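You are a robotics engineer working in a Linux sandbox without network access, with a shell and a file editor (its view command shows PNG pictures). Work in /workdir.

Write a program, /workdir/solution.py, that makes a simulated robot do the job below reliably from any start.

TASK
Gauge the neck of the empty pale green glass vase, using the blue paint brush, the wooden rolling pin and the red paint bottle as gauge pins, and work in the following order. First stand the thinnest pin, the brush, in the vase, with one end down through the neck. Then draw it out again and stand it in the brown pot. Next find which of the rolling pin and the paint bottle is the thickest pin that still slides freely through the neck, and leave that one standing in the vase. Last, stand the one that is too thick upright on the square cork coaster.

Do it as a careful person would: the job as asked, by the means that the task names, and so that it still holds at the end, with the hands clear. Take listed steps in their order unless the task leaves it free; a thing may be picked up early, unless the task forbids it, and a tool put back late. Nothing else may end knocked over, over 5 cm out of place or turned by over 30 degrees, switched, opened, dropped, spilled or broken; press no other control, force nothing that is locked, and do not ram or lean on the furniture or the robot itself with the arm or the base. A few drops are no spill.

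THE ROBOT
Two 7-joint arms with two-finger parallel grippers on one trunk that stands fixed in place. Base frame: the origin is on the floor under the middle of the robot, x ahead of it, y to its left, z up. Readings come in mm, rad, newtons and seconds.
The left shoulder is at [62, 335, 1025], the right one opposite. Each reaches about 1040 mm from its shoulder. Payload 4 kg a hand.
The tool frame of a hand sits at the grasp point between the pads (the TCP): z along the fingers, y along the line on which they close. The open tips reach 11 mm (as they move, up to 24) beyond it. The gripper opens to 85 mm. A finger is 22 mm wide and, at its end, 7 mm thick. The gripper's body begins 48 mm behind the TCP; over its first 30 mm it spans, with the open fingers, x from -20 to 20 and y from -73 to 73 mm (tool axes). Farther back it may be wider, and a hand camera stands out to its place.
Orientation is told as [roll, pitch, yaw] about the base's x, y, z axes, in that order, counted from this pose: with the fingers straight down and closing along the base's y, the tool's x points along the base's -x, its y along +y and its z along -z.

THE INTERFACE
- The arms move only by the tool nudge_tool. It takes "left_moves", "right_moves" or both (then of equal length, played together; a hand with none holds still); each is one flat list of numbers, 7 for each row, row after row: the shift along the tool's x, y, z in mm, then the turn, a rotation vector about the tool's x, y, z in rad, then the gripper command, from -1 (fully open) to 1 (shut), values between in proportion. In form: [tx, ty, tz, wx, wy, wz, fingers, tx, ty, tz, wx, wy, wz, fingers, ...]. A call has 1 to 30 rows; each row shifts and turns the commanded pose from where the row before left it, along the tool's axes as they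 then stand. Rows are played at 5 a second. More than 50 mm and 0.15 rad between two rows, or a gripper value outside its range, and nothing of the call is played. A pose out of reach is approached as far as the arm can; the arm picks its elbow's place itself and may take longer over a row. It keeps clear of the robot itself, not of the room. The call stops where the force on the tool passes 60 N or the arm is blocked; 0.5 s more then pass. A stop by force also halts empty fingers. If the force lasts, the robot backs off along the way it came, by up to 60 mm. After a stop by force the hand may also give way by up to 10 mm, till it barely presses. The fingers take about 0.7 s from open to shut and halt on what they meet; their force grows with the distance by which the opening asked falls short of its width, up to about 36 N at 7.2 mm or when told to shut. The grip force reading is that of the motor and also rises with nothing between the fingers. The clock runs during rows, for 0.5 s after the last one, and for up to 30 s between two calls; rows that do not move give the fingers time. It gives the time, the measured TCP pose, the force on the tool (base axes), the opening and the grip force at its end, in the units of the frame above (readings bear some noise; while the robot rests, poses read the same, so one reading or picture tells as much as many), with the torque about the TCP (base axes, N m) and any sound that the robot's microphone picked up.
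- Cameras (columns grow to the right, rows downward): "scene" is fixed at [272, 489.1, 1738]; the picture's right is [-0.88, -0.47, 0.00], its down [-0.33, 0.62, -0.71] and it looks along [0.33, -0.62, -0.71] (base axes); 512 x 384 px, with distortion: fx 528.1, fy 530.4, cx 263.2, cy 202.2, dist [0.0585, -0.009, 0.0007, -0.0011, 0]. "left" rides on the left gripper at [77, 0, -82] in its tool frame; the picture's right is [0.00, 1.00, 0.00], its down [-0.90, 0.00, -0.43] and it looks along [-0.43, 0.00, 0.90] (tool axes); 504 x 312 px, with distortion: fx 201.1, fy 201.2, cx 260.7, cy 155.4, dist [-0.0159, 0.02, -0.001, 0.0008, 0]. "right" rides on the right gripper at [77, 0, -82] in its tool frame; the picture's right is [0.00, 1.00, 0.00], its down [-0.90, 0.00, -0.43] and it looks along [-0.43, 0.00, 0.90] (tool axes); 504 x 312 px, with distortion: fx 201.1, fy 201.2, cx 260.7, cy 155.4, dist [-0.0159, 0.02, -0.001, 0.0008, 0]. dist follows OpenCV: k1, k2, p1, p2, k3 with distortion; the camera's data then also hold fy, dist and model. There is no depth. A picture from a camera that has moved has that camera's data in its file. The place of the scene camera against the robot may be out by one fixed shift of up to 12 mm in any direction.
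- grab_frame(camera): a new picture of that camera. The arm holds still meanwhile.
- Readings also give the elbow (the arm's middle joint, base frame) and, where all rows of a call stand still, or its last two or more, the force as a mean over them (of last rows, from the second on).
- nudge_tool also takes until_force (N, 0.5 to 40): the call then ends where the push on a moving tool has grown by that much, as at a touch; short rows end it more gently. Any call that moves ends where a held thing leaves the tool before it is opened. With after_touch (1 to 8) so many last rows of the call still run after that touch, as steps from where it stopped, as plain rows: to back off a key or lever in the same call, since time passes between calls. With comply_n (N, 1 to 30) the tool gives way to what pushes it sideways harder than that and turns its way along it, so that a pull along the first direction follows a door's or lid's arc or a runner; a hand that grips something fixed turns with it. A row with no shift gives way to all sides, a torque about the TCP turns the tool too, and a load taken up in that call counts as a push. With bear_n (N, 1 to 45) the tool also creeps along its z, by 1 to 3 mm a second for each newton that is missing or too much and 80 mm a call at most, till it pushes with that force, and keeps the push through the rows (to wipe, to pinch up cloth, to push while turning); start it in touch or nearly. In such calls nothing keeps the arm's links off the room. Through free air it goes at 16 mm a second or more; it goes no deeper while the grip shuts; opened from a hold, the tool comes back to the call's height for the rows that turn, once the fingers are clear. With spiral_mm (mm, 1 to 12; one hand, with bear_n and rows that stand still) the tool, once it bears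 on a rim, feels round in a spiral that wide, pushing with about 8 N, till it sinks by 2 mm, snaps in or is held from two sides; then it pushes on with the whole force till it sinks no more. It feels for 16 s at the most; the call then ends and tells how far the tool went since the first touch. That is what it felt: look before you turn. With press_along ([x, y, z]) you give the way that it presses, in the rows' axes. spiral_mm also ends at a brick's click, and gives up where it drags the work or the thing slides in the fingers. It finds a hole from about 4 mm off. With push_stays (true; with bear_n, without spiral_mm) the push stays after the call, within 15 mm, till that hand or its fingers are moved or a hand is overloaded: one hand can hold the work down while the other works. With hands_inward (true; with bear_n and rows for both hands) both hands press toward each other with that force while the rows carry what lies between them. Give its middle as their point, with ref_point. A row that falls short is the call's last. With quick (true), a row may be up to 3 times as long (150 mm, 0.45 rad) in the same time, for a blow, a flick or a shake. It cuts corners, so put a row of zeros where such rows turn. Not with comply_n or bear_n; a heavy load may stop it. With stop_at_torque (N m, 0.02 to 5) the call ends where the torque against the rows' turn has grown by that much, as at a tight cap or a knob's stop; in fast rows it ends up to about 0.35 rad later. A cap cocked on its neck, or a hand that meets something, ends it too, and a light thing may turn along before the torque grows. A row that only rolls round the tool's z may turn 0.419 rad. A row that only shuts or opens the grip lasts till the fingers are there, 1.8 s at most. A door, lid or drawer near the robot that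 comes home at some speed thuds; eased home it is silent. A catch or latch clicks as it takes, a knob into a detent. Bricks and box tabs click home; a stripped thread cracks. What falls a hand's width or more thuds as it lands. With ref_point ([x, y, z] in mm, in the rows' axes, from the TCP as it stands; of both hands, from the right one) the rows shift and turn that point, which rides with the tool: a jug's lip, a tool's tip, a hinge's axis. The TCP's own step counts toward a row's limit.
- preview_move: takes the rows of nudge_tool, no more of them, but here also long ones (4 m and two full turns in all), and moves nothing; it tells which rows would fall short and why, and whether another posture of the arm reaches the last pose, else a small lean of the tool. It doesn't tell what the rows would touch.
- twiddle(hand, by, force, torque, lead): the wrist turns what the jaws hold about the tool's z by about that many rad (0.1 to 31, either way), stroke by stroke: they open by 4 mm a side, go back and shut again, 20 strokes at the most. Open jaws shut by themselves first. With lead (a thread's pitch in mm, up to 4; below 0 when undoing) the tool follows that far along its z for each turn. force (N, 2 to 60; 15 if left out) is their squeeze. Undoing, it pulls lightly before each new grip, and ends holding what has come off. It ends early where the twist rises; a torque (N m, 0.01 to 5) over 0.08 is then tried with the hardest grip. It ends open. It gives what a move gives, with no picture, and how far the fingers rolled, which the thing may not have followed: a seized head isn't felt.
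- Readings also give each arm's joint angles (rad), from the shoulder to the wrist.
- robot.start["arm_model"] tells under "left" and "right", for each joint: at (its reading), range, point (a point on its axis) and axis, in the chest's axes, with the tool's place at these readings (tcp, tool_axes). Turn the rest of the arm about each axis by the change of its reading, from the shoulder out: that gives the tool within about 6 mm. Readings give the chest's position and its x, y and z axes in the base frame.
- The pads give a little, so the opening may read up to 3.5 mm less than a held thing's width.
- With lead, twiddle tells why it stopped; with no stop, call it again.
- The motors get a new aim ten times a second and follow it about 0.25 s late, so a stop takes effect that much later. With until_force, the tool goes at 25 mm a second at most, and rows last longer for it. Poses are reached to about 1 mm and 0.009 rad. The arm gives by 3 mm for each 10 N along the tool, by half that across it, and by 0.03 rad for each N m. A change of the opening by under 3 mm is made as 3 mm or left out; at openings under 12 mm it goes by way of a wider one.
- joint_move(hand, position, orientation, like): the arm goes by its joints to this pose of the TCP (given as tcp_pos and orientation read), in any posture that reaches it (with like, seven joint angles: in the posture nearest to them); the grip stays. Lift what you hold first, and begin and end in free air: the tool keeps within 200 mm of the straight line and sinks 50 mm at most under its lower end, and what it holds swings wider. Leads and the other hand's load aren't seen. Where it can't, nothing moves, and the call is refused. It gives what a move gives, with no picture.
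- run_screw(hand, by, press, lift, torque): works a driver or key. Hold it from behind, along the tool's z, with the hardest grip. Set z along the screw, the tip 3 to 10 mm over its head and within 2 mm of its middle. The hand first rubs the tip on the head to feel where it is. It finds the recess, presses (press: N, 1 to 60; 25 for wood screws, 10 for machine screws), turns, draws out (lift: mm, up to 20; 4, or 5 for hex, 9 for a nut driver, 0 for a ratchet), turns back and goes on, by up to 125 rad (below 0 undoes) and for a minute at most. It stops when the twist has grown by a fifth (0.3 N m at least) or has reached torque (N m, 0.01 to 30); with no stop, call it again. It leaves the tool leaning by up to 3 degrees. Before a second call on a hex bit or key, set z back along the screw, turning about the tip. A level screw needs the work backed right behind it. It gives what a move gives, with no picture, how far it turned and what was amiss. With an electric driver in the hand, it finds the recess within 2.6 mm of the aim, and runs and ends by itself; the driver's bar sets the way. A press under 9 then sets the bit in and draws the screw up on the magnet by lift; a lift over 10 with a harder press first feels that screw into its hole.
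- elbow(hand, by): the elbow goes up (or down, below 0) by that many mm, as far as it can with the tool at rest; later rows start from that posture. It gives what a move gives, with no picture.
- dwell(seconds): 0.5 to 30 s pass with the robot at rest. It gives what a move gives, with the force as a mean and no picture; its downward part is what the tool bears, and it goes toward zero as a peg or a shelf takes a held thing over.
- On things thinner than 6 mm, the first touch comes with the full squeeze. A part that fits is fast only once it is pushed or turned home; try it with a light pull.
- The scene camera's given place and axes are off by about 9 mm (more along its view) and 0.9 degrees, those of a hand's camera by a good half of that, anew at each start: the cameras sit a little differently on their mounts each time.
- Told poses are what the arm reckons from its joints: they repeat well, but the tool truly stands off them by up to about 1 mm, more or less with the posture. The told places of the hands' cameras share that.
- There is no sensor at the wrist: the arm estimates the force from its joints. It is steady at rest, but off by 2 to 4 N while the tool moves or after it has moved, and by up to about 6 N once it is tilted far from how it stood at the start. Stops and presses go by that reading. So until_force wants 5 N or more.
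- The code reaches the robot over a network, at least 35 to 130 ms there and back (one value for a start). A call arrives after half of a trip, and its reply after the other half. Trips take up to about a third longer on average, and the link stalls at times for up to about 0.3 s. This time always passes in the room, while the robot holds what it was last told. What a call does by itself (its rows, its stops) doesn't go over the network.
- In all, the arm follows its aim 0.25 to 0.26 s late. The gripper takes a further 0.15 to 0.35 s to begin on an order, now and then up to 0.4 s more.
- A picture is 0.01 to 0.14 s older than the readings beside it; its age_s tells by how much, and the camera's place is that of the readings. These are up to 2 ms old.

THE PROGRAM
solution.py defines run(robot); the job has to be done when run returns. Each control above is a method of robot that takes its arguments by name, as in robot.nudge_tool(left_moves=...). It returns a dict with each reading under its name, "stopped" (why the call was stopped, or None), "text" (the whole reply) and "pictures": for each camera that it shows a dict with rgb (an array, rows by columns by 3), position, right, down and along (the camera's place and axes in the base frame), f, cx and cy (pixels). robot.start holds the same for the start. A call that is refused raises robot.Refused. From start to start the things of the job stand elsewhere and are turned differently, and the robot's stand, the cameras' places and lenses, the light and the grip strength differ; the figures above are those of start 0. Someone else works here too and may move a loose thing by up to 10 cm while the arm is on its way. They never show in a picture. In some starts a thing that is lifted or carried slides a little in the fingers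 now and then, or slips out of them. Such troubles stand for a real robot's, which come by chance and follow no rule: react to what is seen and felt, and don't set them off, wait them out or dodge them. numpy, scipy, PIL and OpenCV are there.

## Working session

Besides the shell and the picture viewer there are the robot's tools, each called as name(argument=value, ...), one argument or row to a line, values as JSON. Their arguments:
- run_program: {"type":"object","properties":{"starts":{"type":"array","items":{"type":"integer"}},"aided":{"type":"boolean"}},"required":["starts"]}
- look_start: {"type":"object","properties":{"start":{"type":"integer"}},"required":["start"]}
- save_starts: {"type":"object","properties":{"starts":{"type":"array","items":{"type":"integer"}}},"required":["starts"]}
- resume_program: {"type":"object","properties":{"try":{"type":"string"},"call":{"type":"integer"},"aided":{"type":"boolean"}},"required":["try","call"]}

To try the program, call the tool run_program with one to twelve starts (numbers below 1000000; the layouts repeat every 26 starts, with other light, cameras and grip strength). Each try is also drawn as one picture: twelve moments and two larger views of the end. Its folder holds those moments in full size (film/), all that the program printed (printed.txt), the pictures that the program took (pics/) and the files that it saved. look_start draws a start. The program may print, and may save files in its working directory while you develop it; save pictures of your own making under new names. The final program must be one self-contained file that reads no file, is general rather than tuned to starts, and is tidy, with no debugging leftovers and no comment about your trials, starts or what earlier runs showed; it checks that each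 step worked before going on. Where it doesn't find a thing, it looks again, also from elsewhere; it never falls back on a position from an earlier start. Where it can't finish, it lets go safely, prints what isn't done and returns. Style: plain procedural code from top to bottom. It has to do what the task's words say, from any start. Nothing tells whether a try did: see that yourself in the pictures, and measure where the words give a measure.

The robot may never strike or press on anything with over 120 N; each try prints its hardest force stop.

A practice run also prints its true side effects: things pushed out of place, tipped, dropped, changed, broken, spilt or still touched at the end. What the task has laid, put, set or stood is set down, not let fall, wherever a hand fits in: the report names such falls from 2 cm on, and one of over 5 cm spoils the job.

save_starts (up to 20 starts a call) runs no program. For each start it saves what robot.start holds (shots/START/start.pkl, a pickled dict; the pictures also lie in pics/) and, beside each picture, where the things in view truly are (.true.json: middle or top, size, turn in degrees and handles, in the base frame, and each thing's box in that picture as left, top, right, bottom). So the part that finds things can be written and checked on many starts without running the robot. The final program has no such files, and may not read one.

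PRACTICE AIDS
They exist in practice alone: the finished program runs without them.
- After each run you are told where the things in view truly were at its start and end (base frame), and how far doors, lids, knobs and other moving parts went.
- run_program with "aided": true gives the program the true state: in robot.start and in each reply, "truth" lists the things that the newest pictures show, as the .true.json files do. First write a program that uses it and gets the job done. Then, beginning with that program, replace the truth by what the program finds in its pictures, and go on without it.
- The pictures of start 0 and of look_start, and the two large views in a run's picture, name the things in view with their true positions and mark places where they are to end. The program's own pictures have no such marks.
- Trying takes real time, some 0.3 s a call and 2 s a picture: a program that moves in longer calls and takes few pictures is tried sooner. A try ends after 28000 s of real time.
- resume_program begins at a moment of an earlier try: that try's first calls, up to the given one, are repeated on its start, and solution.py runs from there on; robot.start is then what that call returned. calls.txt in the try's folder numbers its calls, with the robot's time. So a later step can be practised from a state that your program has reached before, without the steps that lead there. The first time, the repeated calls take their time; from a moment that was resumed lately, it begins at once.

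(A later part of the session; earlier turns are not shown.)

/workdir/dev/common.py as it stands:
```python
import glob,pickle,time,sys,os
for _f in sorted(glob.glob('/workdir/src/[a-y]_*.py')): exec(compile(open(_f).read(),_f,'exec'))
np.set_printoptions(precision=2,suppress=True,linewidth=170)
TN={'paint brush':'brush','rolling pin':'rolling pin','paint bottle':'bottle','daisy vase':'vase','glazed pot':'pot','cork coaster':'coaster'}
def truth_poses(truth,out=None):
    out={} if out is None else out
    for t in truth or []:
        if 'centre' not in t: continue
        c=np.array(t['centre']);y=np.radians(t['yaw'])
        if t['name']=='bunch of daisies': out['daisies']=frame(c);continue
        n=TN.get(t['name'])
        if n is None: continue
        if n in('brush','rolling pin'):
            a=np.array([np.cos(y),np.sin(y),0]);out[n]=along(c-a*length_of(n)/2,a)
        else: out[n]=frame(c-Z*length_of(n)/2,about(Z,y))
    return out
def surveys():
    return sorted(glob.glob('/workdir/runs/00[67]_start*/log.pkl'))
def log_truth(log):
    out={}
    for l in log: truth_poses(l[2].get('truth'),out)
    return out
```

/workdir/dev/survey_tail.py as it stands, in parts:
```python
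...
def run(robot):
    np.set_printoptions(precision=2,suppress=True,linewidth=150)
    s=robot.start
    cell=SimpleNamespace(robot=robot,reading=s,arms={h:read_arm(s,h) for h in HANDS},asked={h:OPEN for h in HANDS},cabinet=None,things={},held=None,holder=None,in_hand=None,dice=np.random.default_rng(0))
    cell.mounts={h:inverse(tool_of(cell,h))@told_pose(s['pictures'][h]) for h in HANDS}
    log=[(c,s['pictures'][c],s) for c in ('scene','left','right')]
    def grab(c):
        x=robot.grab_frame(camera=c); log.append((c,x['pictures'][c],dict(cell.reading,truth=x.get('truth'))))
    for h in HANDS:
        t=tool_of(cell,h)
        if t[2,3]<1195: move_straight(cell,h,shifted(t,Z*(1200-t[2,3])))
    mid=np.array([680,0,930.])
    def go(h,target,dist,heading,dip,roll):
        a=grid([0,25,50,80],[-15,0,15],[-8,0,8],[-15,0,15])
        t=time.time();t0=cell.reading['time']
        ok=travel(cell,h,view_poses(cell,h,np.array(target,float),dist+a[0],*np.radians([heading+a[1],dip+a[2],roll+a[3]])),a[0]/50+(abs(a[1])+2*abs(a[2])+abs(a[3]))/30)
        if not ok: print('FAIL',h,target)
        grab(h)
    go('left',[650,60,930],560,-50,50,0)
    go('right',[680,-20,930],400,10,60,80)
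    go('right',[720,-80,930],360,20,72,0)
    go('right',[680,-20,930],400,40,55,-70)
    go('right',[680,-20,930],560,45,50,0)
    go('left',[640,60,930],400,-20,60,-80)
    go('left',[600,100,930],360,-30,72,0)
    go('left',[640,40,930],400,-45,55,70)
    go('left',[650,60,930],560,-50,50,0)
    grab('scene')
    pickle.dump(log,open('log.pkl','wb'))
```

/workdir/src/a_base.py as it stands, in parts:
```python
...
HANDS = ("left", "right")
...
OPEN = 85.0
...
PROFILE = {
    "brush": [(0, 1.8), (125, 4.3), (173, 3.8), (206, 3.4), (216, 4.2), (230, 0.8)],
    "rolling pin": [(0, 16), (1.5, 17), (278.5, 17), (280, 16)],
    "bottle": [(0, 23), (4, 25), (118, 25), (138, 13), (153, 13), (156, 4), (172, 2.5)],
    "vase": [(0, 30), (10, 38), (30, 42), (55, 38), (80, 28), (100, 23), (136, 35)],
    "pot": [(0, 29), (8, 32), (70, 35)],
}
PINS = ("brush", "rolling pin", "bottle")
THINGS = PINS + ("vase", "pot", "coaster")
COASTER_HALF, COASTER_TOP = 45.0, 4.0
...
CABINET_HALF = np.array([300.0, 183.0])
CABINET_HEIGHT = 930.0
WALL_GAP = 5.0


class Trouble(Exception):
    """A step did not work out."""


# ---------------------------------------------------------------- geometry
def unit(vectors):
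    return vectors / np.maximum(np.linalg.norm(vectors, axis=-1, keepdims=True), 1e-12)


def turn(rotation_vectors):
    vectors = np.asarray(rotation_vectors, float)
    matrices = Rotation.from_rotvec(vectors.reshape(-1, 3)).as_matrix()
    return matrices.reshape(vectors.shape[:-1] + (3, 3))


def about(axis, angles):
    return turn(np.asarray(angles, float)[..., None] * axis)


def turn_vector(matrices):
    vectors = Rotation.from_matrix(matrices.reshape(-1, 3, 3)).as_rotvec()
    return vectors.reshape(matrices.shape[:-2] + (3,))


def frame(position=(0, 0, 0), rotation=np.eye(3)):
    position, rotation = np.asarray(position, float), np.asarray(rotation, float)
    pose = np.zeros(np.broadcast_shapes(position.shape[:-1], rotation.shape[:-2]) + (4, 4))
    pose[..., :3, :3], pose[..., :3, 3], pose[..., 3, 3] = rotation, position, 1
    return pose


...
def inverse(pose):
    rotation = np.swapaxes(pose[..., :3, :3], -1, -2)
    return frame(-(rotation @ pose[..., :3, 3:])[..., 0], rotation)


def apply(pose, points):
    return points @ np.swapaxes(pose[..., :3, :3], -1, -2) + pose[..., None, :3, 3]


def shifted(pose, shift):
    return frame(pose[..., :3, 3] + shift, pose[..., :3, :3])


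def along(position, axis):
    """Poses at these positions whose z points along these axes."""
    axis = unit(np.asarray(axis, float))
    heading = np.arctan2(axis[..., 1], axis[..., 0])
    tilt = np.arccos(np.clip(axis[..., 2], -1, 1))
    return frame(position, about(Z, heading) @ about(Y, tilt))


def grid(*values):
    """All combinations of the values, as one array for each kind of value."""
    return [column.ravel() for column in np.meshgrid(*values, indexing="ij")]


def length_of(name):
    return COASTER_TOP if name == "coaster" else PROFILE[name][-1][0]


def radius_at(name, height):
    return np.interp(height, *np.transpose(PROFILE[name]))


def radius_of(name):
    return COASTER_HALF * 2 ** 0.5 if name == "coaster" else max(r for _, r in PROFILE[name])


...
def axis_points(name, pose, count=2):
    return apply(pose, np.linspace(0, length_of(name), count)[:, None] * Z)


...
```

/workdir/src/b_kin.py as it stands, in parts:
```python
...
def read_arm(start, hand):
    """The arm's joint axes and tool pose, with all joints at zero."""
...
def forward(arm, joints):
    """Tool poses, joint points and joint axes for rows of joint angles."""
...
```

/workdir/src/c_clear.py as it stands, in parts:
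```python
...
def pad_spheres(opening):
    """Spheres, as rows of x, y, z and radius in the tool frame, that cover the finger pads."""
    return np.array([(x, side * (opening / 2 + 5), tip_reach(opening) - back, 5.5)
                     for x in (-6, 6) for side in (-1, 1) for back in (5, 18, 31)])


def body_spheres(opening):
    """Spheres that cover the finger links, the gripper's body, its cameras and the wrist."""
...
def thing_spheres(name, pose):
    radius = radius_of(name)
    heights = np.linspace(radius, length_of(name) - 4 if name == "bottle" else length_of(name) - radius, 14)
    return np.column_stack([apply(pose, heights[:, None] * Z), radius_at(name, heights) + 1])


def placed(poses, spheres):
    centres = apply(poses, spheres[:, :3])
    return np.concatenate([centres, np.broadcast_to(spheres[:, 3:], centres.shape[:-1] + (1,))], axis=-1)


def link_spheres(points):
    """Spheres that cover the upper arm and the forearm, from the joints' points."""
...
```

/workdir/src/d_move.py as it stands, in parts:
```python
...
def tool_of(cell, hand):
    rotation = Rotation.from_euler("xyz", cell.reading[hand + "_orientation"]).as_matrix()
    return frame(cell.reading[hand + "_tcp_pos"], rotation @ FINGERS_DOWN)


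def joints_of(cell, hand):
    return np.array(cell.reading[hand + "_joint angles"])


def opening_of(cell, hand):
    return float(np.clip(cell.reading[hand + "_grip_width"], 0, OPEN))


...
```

```bash
cd /workdir && cat > src/e_see.py <<'E'
# ---------------------------------------------------------------- pictures

def ramp(values, low, high):
    return np.clip((values - low) / (high - low), 0, 1)


def told_pose(picture):
    axes = np.column_stack([picture["right"], picture["down"], picture["along"]])
    return frame(picture["position"], Rotation.from_matrix(axes).as_matrix())


def camera_pose(cell, view):
    return view.told @ cell.corrections[view.camera]


def project(cell, view, points):
    """Pixel places and depths of points."""
    local = apply(inverse(camera_pose(cell, view)), points.reshape(-1, 3)).reshape(points.shape)
    return local[..., :2] / np.maximum(local[..., 2:], 1) * view.focal + view.centre, local[..., 2]


def sample(image, pixels):
    """The image's values at these places, interpolated."""
    places = pixels.reshape(-1, 2).astype(np.float32)
    padded = np.vstack([places, np.zeros((256 - len(places) % 256, 2), np.float32)]).reshape(-1, 256, 2)
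    values = cv2.remap(image, padded, None, cv2.INTER_LINEAR, borderMode=cv2.BORDER_REPLICATE)
    return values.reshape((-1,) + image.shape[2:])[:len(places)].reshape(pixels.shape[:-1] + image.shape[2:])


def first_hits(origin, rays, spheres):
    """How far unit rays run before they meet one of the spheres."""
    offsets = spheres[:, :3] - origin
    middle = rays @ offsets.T
    half_chord = spheres[:, 3] ** 2 - (offsets ** 2).sum(axis=1) + middle ** 2
    entry = middle - np.sqrt(np.maximum(half_chord, 0))
    return np.where((half_chord > 0) & (entry > 0), entry, 1e4).min(axis=1)


def make_view(cell, camera, picture):
    """A picture without its lens distortion, and how far it sees past the robot at each pixel."""
    focal = np.array([picture["f"], picture.get("fy", picture["f"])])
    centre = np.array([picture["cx"], picture["cy"]])
    matrix = np.array([[focal[0], 0, centre[0]], [0, focal[1], centre[1]], [0, 0, 1]])
    height, width = picture["rgb"].shape[:2]
    maps = cv2.initUndistortRectifyMap(matrix, np.array(picture.get("dist", np.zeros(5)), float), None,
                                       matrix, (width, height), cv2.CV_32FC1)
    rgb = cv2.remap(picture["rgb"].astype(np.float32), *maps, cv2.INTER_CUBIC, borderMode=cv2.BORDER_REPLICATE)
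    view = SimpleNamespace(camera=camera, told=told_pose(picture), focal=focal, centre=centre, rgb=rgb)
    spheres = []
    for hand in HANDS:
        on_tool = np.vstack([pad_spheres(opening_of(cell, hand)), body_spheres(opening_of(cell, hand))])
        if hand == camera:
            on_tool = on_tool[on_tool[:, 0] < 50]
        spheres.append(placed(tool_of(cell, hand), on_tool))
        spheres.append(link_spheres(forward(cell.arms[hand], joints_of(cell, hand)[None])[1])[0])
    rows, columns = grid(np.arange(1.5, height, 4), np.arange(1.5, width, 4))
    rays = unit(np.column_stack([(np.column_stack([columns, rows]) - centre) / focal, np.ones(len(rows))]))
    local = placed(inverse(camera_pose(cell, view)), np.vstack(spheres))
    sight = (first_hits(np.zeros(3), rays, local) * rays[:, 2]).reshape(len(np.unique(rows)), -1)
    sight = cv2.resize(sight.astype(np.float32), (width, height), interpolation=cv2.INTER_NEAREST)
    view.sight = cv2.erode(sight, np.ones((5, 5), np.uint8))
    view.sight[:3] = view.sight[-3:] = view.sight[:, :3] = view.sight[:, -3:] = 0
    return view


def take_view(cell, camera):
    return make_view(cell, camera, cell.robot.grab_frame(camera=camera)["pictures"][camera])


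def in_sight(view, pixels, depth, slack=0.0):
    return (depth > 30) & (depth - slack < sample(view.sight, pixels))


def read_colours(cell, view):
    """Balance the picture on the cabinet's white top and rate each pixel for each thing's colour."""
    top = np.column_stack(grid(np.linspace(-0.9, 0.9, 40), np.linspace(-0.85, 0.85, 25), [0]))
    pixels, depth = project(cell, view, apply(cell.cabinet, top * [*CABINET_HALF, 0]))
    colours = sample(view.rgb, pixels[in_sight(view, pixels, depth)])
    if len(colours) > 150 or view.camera not in cell.whites:
        colours = colours if len(colours) > 150 else view.rgb.reshape(-1, 3)
        cell.whites[view.camera] = np.median(colours[colours.min(axis=1) >= np.median(colours.min(axis=1))], axis=0)
    view.rgb = np.maximum(view.rgb / cell.whites[view.camera].astype(np.float32) / 1.0, 0)
    view.light = view.rgb.mean(axis=2)
    red, green, blue = np.moveaxis(view.rgb / (3 * view.light[..., None] + 0.1), 2, 0)
    greenness = cv2.GaussianBlur(green - (red + blue) / 2, (0, 0), 0.9)
    tan = ramp(red - green, 0.22, 0.15) * ramp(view.light, 0.2, 0.35)
    view.colours = {"blue": ramp(blue - red, 0.06, 0.16) * ramp(blue - green, 0.02, 0.08),
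                    "red": ramp(red - green, 0.25, 0.42),
                    "wood": ramp(red - blue, 0.06, 0.12) * tan,
                    "cork": ramp(red - blue, 0.13, 0.19) * tan,
                    "green": ramp(greenness, 0.006, 0.018) * ramp(view.light, 0.15, 0.3),
                    "dark": ramp(view.light, 0.5, 0.28) * ramp(red - green, 0.45, 0.33) * ramp(blue - red, 0.2, 0.1)}
    view.distances = {colour: cv2.distanceTransform((rating < 0.5).astype(np.uint8), cv2.DIST_L2, 3)
                      for colour, rating in view.colours.items()}
    return view


# ---------------------------------------------------------------- outlines

def round_outline(profile, eye):
    """Points and normals on the silhouette of a round body, for an eye in its frame."""
    heights, radii = np.transpose(profile)
    slopes = -np.arctan2(np.diff(radii), np.diff(heights))
    distance, bearing = np.hypot(eye[0], eye[1]), np.arctan2(eye[1], eye[0])
    z = np.arange(heights[0] + 2, heights[-1], 5.0)
    r, slope = np.interp(z, heights, radii), slopes[np.searchsorted(heights, z) - 1]
    cosine = (r - np.tan(slope) * (eye[2] - z)) / max(distance, 1e-6)
    seen = np.abs(cosine) < 1
    parts = [np.column_stack([z, r, slope, side * np.arccos(np.clip(cosine, -1, 1))])[seen] for side in (-1, 1)]
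    limits = np.concatenate([[-np.pi / 2], slopes, [np.pi / 2]])
    for i, (z, r) in enumerate(profile):
        angle = np.linspace(-np.pi, np.pi, int(8 + r), endpoint=False)
        slope = np.arctan((r - distance * np.cos(angle)) / (eye[2] - z + 1e-6))
        seen = (slope > limits[i]) & (slope < limits[i + 1])
        parts.append(np.column_stack([np.full_like(angle, z), np.full_like(angle, r), slope, angle])[seen])
    z, r, slope, angle = np.vstack(parts).T
    outward = np.column_stack([np.cos(angle + bearing), np.sin(angle + bearing), np.zeros(len(angle))])
    return r[:, None] * outward + z[:, None] * Z, np.cos(slope)[:, None] * outward + np.sin(slope)[:, None] * Z


def square_outline(low, high, height, count):
    """Points on the sides of a level rectangle, and the normals there."""
    shares = np.linspace(0.06, 0.94, count)[:, None]
    corners = np.array([(*low, height), (high[0], low[1], height), (*high, height), (low[0], high[1], height)])
    points = [corners[i - 1] + (corners[i] - corners[i - 1]) * shares for i in range(4)]
    return np.vstack(points), np.repeat([-X, -Y, X, Y], count, axis=0)


def outlines(name, eye):
    """The coloured parts of a thing's silhouette, as colour, points and normals in its frame."""
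    if name == "cabinet":
        return [("seam", *square_outline(*SEAMS, 0, 30))]
    if name == "coaster":
        return [("cork", *square_outline((-COASTER_HALF,) * 2, (COASTER_HALF,) * 2, COASTER_TOP - 1, 12))]
    found = []
    for colour, low, high in COLOURS[name]:
        profile = PROFILE[name]
        if name == "brush":
            profile = [(z, r) for z, r in profile if low <= z <= high]
        points, normals = round_outline(profile, eye)
        keep = (points[:, 2] >= low) & (points[:, 2] <= high)
        if name == "vase":
            rays = (points + 2.5 * normals - eye)[:, None]
            passed = eye + rays * np.linspace(0.55, 1.45, 60)[:, None]
            inside = np.hypot(passed[..., 0], passed[..., 1]) < radius_at(name, passed[..., 2])
            keep &= ~(inside & (passed[..., 2] > 0) & (passed[..., 2] < length_of(name))).any(axis=1)
        found.append((colour, points[keep], normals[keep]))
    return found


def edge_offsets(view, colour, pixels, normals, span):
    """How far along each normal, within the span, the colour ends or a seam runs; nan where it doesn't."""
    steps = np.arange(-span - 3, span + 3.1, 0.5)
    lines = pixels[:, None] + steps[:, None] * normals[:, None]
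    middle = np.arange(6, len(steps) - 6)
    if colour == "seam":
        sideways = np.array([-3, -1.5, 0, 1.5, 3])[:, None, None, None] * normals[:, None, ::-1] * [1, -1]
        light = sample(view.light, lines + sideways).mean(axis=0)
        flanks = np.minimum(light[:, middle - 4], light[:, middle + 4])
        response = (flanks - light[:, middle]) / 0.08 * (flanks > 0.6)
        sharpness = np.maximum(np.minimum(np.roll(light, 4, 1), np.roll(light, -4, 1)) - light, 0) ** 2
    else:
        rating = sample(view.colours[colour], lines)
        inner = np.max([rating[:, middle - k] for k in (1, 2, 3)], axis=0)
        response = inner - np.mean([rating[:, middle + k] for k in (1, 2, 3, 4, 5)], axis=0)
        response = response + 0.3 * (rating[:, middle - 1] - rating[:, middle + 1])
        rgb = sample(view.rgb, lines)
        sharpness = ((np.roll(rgb, 1, 1) - np.roll(rgb, -1, 1)) ** 2).sum(axis=2) ** 1.5
        if colour in ("green", "wood", "cork"):
            sharpness = np.maximum(np.roll(rating, 1, 1) - np.roll(rating, -1, 1), 0) ** 2
    best = np.argmax(np.minimum(response, 1.5) * (1 - 0.3 * (steps[middle] / span) ** 2), axis=1)
    weights = sharpness * (np.abs(steps - steps[middle][best][:, None]) < 1.6) + 1e-12
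    offsets = weights @ steps / weights.sum(axis=1)
    return np.where(response[np.arange(len(best)), best] > 0.45, offsets, np.nan)


def match_outline(cell, view, name, pose, span):
    """Set a thing's outline against a picture.

    Gives, for each point of it that is in sight, the point, the change of its offset for each mm
    that it moves, and the offset in pixels to the edge that was found.
    """
    camera = camera_pose(cell, view)
    eye = camera[:3, 3]
    screens = [thing_spheres(other, cell.things[other]) for other in ("pot", "bottle", "rolling pin")
               if other != name and other in cell.things and (other, name) != ("pot", "brush")]
    matches = [np.empty((0, 7))]
    for colour, points, normals in outlines(name, apply(inverse(pose), eye[None])[0]):
        points, normals = apply(pose, points), normals @ pose[:3, :3].T
        pixels, depth = project(cell, view, points)
        if name in ("cabinet", "coaster"):
            across = unit(np.cross(np.cross(Z, normals), points - eye))
            normals = across * np.sign((across * normals).sum(axis=1, keepdims=True))
        local = normals @ camera[:3, :3]
        flat = np.linalg.norm(local[:, :2], axis=1, keepdims=True)
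        directions = local[:, :2] / np.maximum(flat, 1e-6)
        keep = in_sight(view, pixels, depth) & in_sight(view, pixels + 3 * directions, depth)
        if screens:
            keep &= first_hits(eye, unit(points - eye), np.vstack(screens)) > np.linalg.norm(points - eye, axis=1)
        if keep.any():
            gains = normals[keep] / flat[keep] * view.focal[0] / depth[keep, None]
            offsets = edge_offsets(view, colour, pixels[keep], directions[keep], span)
            matches.append(np.column_stack([points[keep], gains, offsets]))
    matches = np.vstack(matches)
    return matches[:, :3], matches[:, 3:6], matches[:, 6]


def twist_slopes(pivot, points, gains):
    """How the offsets change with a shift and a turn about the pivot frame's axes."""
    return np.hstack([gains @ pivot[:3, :3], np.cross(points - pivot[:3, 3], gains) @ pivot[:3, :3]])


def twisted(pose, pivot, twist):
    return pivot @ frame(twist[:3], turn(twist[3:])) @ inverse(pivot) @ pose


def robust_solve(slopes, offsets, spreads, drift, span):
    """The step that best explains the offsets, given the unknowns' spreads and their drift so far."""
    step, prior = np.zeros(len(spreads)), 1 / np.square(spreads)
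    normal = np.diag(prior)
    for scale in np.geomspace(span, max(span / 5, 0.6), 5):
        weights = 1 / (1 + ((offsets - slopes @ step) / scale) ** 2) ** 2 / EDGE_NOISE ** 2
        normal = slopes.T @ (slopes * weights[:, None]) + np.diag(prior)
        step = np.linalg.solve(normal, slopes.T @ (weights * offsets) - prior * drift)
    return step, np.linalg.inv(normal)


def fit_thing(cell, views, name, pose, spreads, axes=np.eye(3), spans=(7, 4, 2.5, 2.5)):
    """Fit a thing to its outlines. The spreads say how freely it shifts along and turns about the axes."""
    drift, covariance = np.zeros(6), np.diag(np.square(spreads))
    for span in spans:
        pivot = frame(axis_points(name, pose, 3)[1], axes)
        points, gains, offsets = map(np.concatenate, zip(*(match_outline(cell, view, name, pose, span)
                                                           for view in views)))
        found = np.isfinite(offsets)
        slopes = twist_slopes(pivot, points[found], gains[found])
        step, covariance = robust_solve(slopes, offsets[found], spreads, drift, span)
        pose, drift = twisted(pose, pivot, step), drift + step
    agreeing = np.count_nonzero(np.abs(offsets[found] - slopes @ step) < 1.3)
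    ends = twist_slopes(pivot, np.repeat(axis_points(name, pose), 3, axis=0), np.tile(np.eye(3), (2, 1)))
    doubt = np.sqrt(np.diag(ends @ covariance @ ends.T).max())
    return SimpleNamespace(pose=pose, shown=len(offsets), support=agreeing / max(len(offsets), 20), doubt=doubt)


E
cat > src/f_find.py <<'E'
# ---------------------------------------------------------------- finding things

def probe_points(name):
    """Points just inside a thing, by their colour."""
    if name == "coaster":
        return [("cork", np.column_stack(grid(*[np.linspace(-41, 41, 4)] * 2, [COASTER_TOP])))]
    probes = []
    for colour, low, high in COLOURS[name]:
        heights = np.linspace(low + 3, high - 3, int((high - low) / 22) + 2)
        radii = radius_at(name, heights)[:, None] - 4
        sides = [0 * X] if name == "brush" else [X, Y, -X, -Y]
        probes.append((colour, np.vstack([heights[:, None] * Z + radii * side for side in sides])))
    return probes


def evidence(cell, views, probes, poses, blur):
    """For each pose, how well the probes fall on their colours in the pictures, from 0 to 1."""
    total, count = np.zeros((2, len(poses)))
    for colour, points in probes:
        points = apply(poses, points)
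        for view in views:
            pixels, depth = project(cell, view, points)
            seen = in_sight(view, pixels, depth)
            miss = sample(view.distances[colour], pixels) * depth / view.focal[0]
            total += (seen / (1 + (miss / blur) ** 2)).sum(axis=1)
            count += seen.sum(axis=1)
    unseen = len(views) * sum(len(points) for _, points in probes) - count
    return (total + 0.1 * unseen * 0.5) / (count + 0.1 * unseen + 1e-9)


def resting_poses(cell, views, name, lying):
    """Poses on the cabinet's top, upright or lying, at the spots where the thing's colour shows."""
    spots = np.column_stack(grid(*[np.arange(-half - 20, half + 21, 5) for half in CABINET_HALF], [0]))
    spots = apply(cell.cabinet, spots)
    colour, low, high = max(COLOURS[name], key=lambda part: part[2] - part[1])
    middle, rise = (low + high) / 2, radius_of(name)
    probe = Z * (rise if lying else middle)
    score = evidence(cell, views, [(colour, probe[None])], frame(spots), 8)
    spots = spots[np.argsort(-score)[:250 if lying else 900]]
    if name == "coaster":
        return frame(spots[:, None], about(Z, np.radians(np.arange(0, 90, 10)))).reshape(-1, 4, 4)
    if not lying:
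        return frame(spots)
    axes = about(Z, np.radians(np.arange(0, 180 if name == "rolling pin" else 360, 5))) @ X
    return along(spots[:, None] + rise * Z - middle * axes, axes).reshape(-1, 4, 4)


def find_cabinet(cell, views):
    """Lay the pictures' edges on the plane of the top and find the rectangle that they form."""
    cell_size = 4.0
    xs, ys = np.arange(0, 1400, cell_size), np.arange(-700, 700, cell_size)
    plane = np.column_stack(grid(xs, ys, [CABINET_HEIGHT]))
    total, count = np.zeros((2, len(plane)))
    for view in views:
        grey = np.log(cv2.GaussianBlur(view.rgb.mean(axis=2), (0, 0), 0.8) + 40)
        edges = ramp(np.hypot(*np.gradient(grey)), 0.008, 0.03)
        pixels, depth = project(cell, view, plane)
        seen = in_sight(view, pixels, depth)
        total, count = total + seen * sample(edges, pixels), count + seen
    edges = (total / (count + 1)).reshape(len(xs), len(ys)).astype(np.float32)
    edges = cv2.GaussianBlur(edges, (0, 0), 1)
    half = int(np.hypot(*CABINET_HALF) / cell_size) + 8
    patch = np.column_stack(grid(*[np.arange(-half, half + 1) * cell_size] * 2, [0]))
    best = (-np.inf, None)
    for heading in np.radians(np.arange(-90, 90, 1.5)):
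        beyond = (np.abs(patch @ about(Z, heading))[:, :2] - CABINET_HALF).max(axis=1)
        rim, inner = np.abs(beyond + 9) < 13, beyond < -30
        template = (rim / rim.sum() - inner / inner.sum()).reshape(2 * half + 1, -1).astype(np.float32)
        _, score, _, (j, i) = cv2.minMaxLoc(cv2.matchTemplate(edges, template, cv2.TM_CCORR))
        if score > best[0]:
            best = (score, frame((xs[i + half], ys[j + half], CABINET_HEIGHT), about(Z, heading)))
    if best[0] < 0.08:
        raise Trouble("the cabinet was not found")
    return best[1]


def aim_scene_camera(cell, view):
    """Turn the scene camera's model until the things fall on their colours."""
    turns = np.column_stack(grid(*[np.arange(-0.05, 0.051, 0.005)] * 2, [0]))
    camera = camera_pose(cell, view)
    seen_moves = camera @ frame(rotation=turn(-turns)) @ inverse(camera)
    scores = sum(evidence(cell, [view], probe_points(name), seen_moves @ pose, 6)
                 for name, pose in cell.things.items())
    cell.corrections["scene"] = cell.corrections["scene"] @ frame(rotation=turn(turns[np.argmax(scores)]))


def calibrate(cell, views, spans):
    """Adjust the cameras' mounts, the cabinet and the things on it together, to fit all outlines."""
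    cameras, bodies = list(cell.corrections), ["cabinet"] + list(cell.things)
    spreads = [[12] * 3 + [0.015] * 3 if camera == "scene" else [4] * 3 + [0.007] * 3 for camera in cameras]
    spreads += [[30, 30, 10, 1e-5, 1e-5, 0.1]] + [RESTING] * len(cell.things)
    spreads = np.array(spreads, float).ravel()
    drift, rise = np.zeros((len(spreads) // 6, 6)), 6 * len(cameras) + 2
    for span in spans:
        poses = dict(cell.things, cabinet=cell.cabinet)
        pivots = {name: frame(pose[:3, 3]) for name, pose in poses.items()}
        rows, measured = [], []
        for view, name in itertools.product(views, bodies):
            points, gains, offsets = match_outline(cell, view, name, poses[name], span)
            points, gains, offsets = (values[np.isfinite(offsets)] for values in (points, gains, offsets))
            slopes = np.zeros((len(points), len(drift), 6))
            slopes[:, cameras.index(view.camera)] = -twist_slopes(camera_pose(cell, view), points, gains)
            slopes[:, len(cameras) + bodies.index(name)] = twist_slopes(pivots[name], points, gains)
            slopes[:, len(cameras), 2] = gains[:, 2]
            rows.append(slopes.reshape(len(points), len(spreads)))
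            measured.append(offsets)
        for i, camera in enumerate(cameras):
            drift[i] = np.append(cell.corrections[camera][:3, 3], turn_vector(cell.corrections[camera][:3, :3]))
        step, _ = robust_solve(np.vstack(rows), np.concatenate(measured), spreads, drift.ravel(), span)
        steps = dict(zip(cameras + bodies, step.reshape(-1, 6)))
        for camera in cameras:
            cell.corrections[camera] = cell.corrections[camera] @ frame(steps[camera][:3], turn(steps[camera][3:]))
        cell.cabinet = twisted(cell.cabinet, pivots["cabinet"], steps["cabinet"])
        for name in cell.things:
            cell.things[name] = shifted(twisted(poses[name], pivots[name], steps[name]), step[rise] * Z)


E
python3 - <<'E'
p='/workdir/src/a_base.py';s=open(p).read()
s=s.replace('''PINS = (''','''# The parts of each thing that show a telling colour, as colour and range of heights.
COLOURS = {
    "brush": [("blue", 0, 173), ("dark", 206, 230)],
    "rolling pin": [("wood", 0, 280)],
    "bottle": [("red", 0, 20), ("red", 85, 136)],
    "vase": [("green", 0, 136)],
    "pot": [("dark", 0, 70)],
    "coaster": [("cork", 0, 4)],
}
PINS = (''')
s=s.replace("WALL_GAP = 5.0\n","""WALL_GAP = 5.0
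SEAMS = ((-281.0, -165.0), (294.0, 165.0))

EDGE_NOISE = 1.0
# How freely a fit may shift a thing along and turn it about three axes.
RESTING = (30, 30, 0.01, 1e-5, 1e-5, 0.3)
""")
open(p,'w').write(s)
E
cat >> dev/common.py <<'E'
def new_cell(s):
    cell=SimpleNamespace(robot=None,reading=s,arms={h:read_arm(s,h) for h in HANDS},asked={h:OPEN for h in HANDS},cabinet=None,things={},held=None,holder=None,in_hand=None,dice=np.random.default_rng(0),corrections={c:frame() for c in ('scene',)+HANDS},whites={})
    cell.mounts={h:inverse(tool_of(cell,h))@told_pose(s['pictures'][h]) for h in HANDS}
    return cell
def draw(cell,view,names=None,S=3,span=3,poses=None):
    im=cv2.resize(np.clip(view.rgb[:,:,::-1]*205,0,255).astype(np.uint8),None,fx=S,fy=S,interpolation=cv2.INTER_CUBIC)
    im[cv2.resize(view.sight,None,fx=S,fy=S,interpolation=cv2.INTER_NEAREST)<2000]//=np.array([2,1,1],np.uint8)
    poses=poses or dict(cell.things,cabinet=cell.cabinet)
    for n in names or poses:
        P,G,O=match_outline(cell,view,n,poses[n],span)
        if not len(P): continue
        px,_=project(cell,view,P);d=unit((G@camera_pose(cell,view)[:3,:3])[:,:2])
        for p,dd,o in zip(px,d,O):
            f=lambda q: tuple(np.round((q+0.5)*S-0.5).astype(int))
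            if np.isfinite(o): cv2.line(im,f(p),f(p+dd*o),(255,0,255),1);cv2.circle(im,f(p),1,(0,255,0),-1)
            else: cv2.circle(im,f(p),1,(0,0,255),-1)
    return im
def mont(ims,cols,f='/workdir/dev/v.png'):
    h=max(i.shape[0] for i in ims);w=max(i.shape[1] for i in ims)
    ims=[cv2.copyMakeBorder(i,0,h-i.shape[0],0,w-i.shape[1],0) for i in ims]
    while len(ims)%cols: ims.append(np.zeros_like(ims[0]))
    cv2.imwrite(f,np.vstack([np.hstack(ims[i:i+cols]) for i in range(0,len(ims),cols)]))
def do_survey(log):
    cell=new_cell(log[0][2]);views=[]
    for cam,c,r in log[1:]:
        cell.reading=r;views.append(make_view(cell,cam,c))
    hv=[v for v in views if v.camera!='scene']
    cell.cabinet=find_cabinet(cell,hv)
    for v in views[::-1]: read_colours(cell,v)
    sc={}
    for n in THINGS:
        c=resting_poses(cell,hv,n,n in('brush','rolling pin'))
        e=evidence(cell,hv,probe_points(n),c,8);cell.things[n]=c[e.argmax()];sc[n]=e.max()
    calibrate(cell,hv,(7,5,3))
    aim_scene_camera(cell,views[-1])
    calibrate(cell,views,(5,3,2.5,2.5))
    return cell,views,sc
def errs(cell,T):
    out={}
    for n in THINGS:
        a,b=axis_points(n,cell.things[n]),axis_points(n,T[n])
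        if n=='rolling pin' and np.linalg.norm(a[0]-b[0])>100: b=b[::-1]
        d=(a-b).mean(0)
        if n in('brush','rolling pin'): d=np.array([d@T[n][:3,2],d@T[n][:3,1],d[2]])
        out[n]=d
    return out
E
cat > dev/t1.py <<'E'
exec(open('/workdir/dev/common.py').read())
np.set_printoptions(precision=1)
for f in surveys():
    log=pickle.load(open(f,'rb'));T=log_truth(log);t=time.time()
    cell,views,sc=do_survey(log)
    print(f[14:-8],'%.1fs'%(time.time()-t),'cab',cell.cabinet[2,3].round(1),apply(inverse(cell.cabinet),T['daisies'][None,:3,3])[0,:2],np.degrees(turn_vector(cell.cabinet[:3,:3]))[2].round(2),*[f"{n[:3]}{d[:2]}{sc[n]:.2f}" for n,d in errs(cell,T).items()])
    if 'start6' in f: mont([draw(cell,views[i],S=2) for i in(3,4,6,8,9,11)],2)
E
python3 dev/t1.py
```

```text
006_start3 2.0s cab 928.6 [-310.7  359.3] -45.12 bru[ 1.  -1.9]0.89 rol[-0.4 -0.9]0.99 bot[ 2.  -2.2]0.80 vas[ 1.6 -0.2]0.98 pot[-0.1 -0.5]0.98 coa[-0.1 -2.4]0.91
006_start6 2.0s cab 932.1 [-143.5  139.4] -77.96 bru[0.  0.5]0.78 rol[-0.2  1.1]0.94 bot[-267.9  167.8]0.41 vas[1.2 1.9]0.95 pot[338.1 222.1]0.97 coa[-33.7 441.6]0.47
007_start0 2.8s cab 929.8 [-308.   359.2] -45.01 bru[ 2.8 -0.6]0.86 rol[-0.4 -0.8]0.93 bot[ 0.7 -1.5]0.75 vas[-1.3  2.3]0.99 pot[-1.8  0.2]0.98 coa[-0.1  0.3]0.88
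007_start15 1.8s cab 929.8 [-308.4  358.2] -44.91 bru[-45.9  -0.5]0.88 rol[-0.8  0.4]0.94 bot[ 3.3 -1.7]0.74 vas[-0.1  0.9]0.98 pot[-0.1  0.2]0.96 coa[ 5.2 -0.8]0.84
007_start17 1.8s cab 930.3 [-308.6  359.6] -44.83 bru[1.6 0.3]0.88 rol[ 1.  -1.6]0.96 bot[ 1.8 -2.6]0.74 vas[0.4 0.1]0.98 pot[-0.2 -0.4]0.97 coa[ 1.4 -0.7]0.92
007_start22 1.8s cab 927.6 [763.3 223. ] 65.2 bru[1.7 0.1]0.88 rol[-1.8  0. ]0.96 bot[-0.2 -2.3]0.71 vas[-395.7 -652.3]0.40 pot[-180.1 -389.4]0.75 coa[-26.7 -28.3]0.69
007_start24 1.8s cab 928.3 [-310.9  358.7] -45.15 bru[3.6 0.9]0.63 rol[ 2.5 -1.5]0.89 bot[-0.5 -3.7]0.72 vas[-0.3 -0.1]0.94 pot[ 0.1 -0.6]0.91 coa[2.2 0.4]0.77
007_start33 1.9s cab 929.3 [242.5 193.5] 44.96 bru[1.7 1.2]0.84 rol[0.3 1.2]0.93 bot[-209.9  346. ]0.33 vas[0.1 0.7]0.95 pot[290.7 125.5]0.98 coa[-22.   40.9]0.69
007_start44 1.9s cab 930.8 [-308.   359.3] -44.98 bru[0.5 0.2]0.93 rol[-1.2  0.2]0.98 bot[ 0.3 -2. ]0.78 vas[-0.2  0.5]0.97 pot[-1.8  0.1]0.97 coa[ 0.2 -1.6]0.91
007_start45 1.9s cab 930.2 [483.9  12.7] 77.45 bru[2.8 0.2]0.90 rol[-0.7  0.1]0.91 bot[ 0.2 -1.1]0.66 vas[0.1 0.3]0.98 pot[414.4 149.5]0.97 coa[1.4 1.3]0.70
007_start8 1.9s cab 928.7 [-307.9  359.1] -44.93 bru[ 1.7 -0.5]0.86 rol[-2.   0.5]0.98 bot[ 1.8 -1.8]0.78 vas[1.4 2.2]0.98 pot[0.1 0.2]0.98 coa[ 2.7 -1.2]0.85
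007_start9 1.9s cab 928.9 [-308.9  359. ] -44.94 bru[ 1.8 -1. ]0.90 rol[ 0.  -1.4]0.99 bot[ 0.4 -1.5]0.68 vas[0.2 0. ]0.99 pot[0.4 0.2]0.96 coa[ 1.7 -0.2]0.89
```

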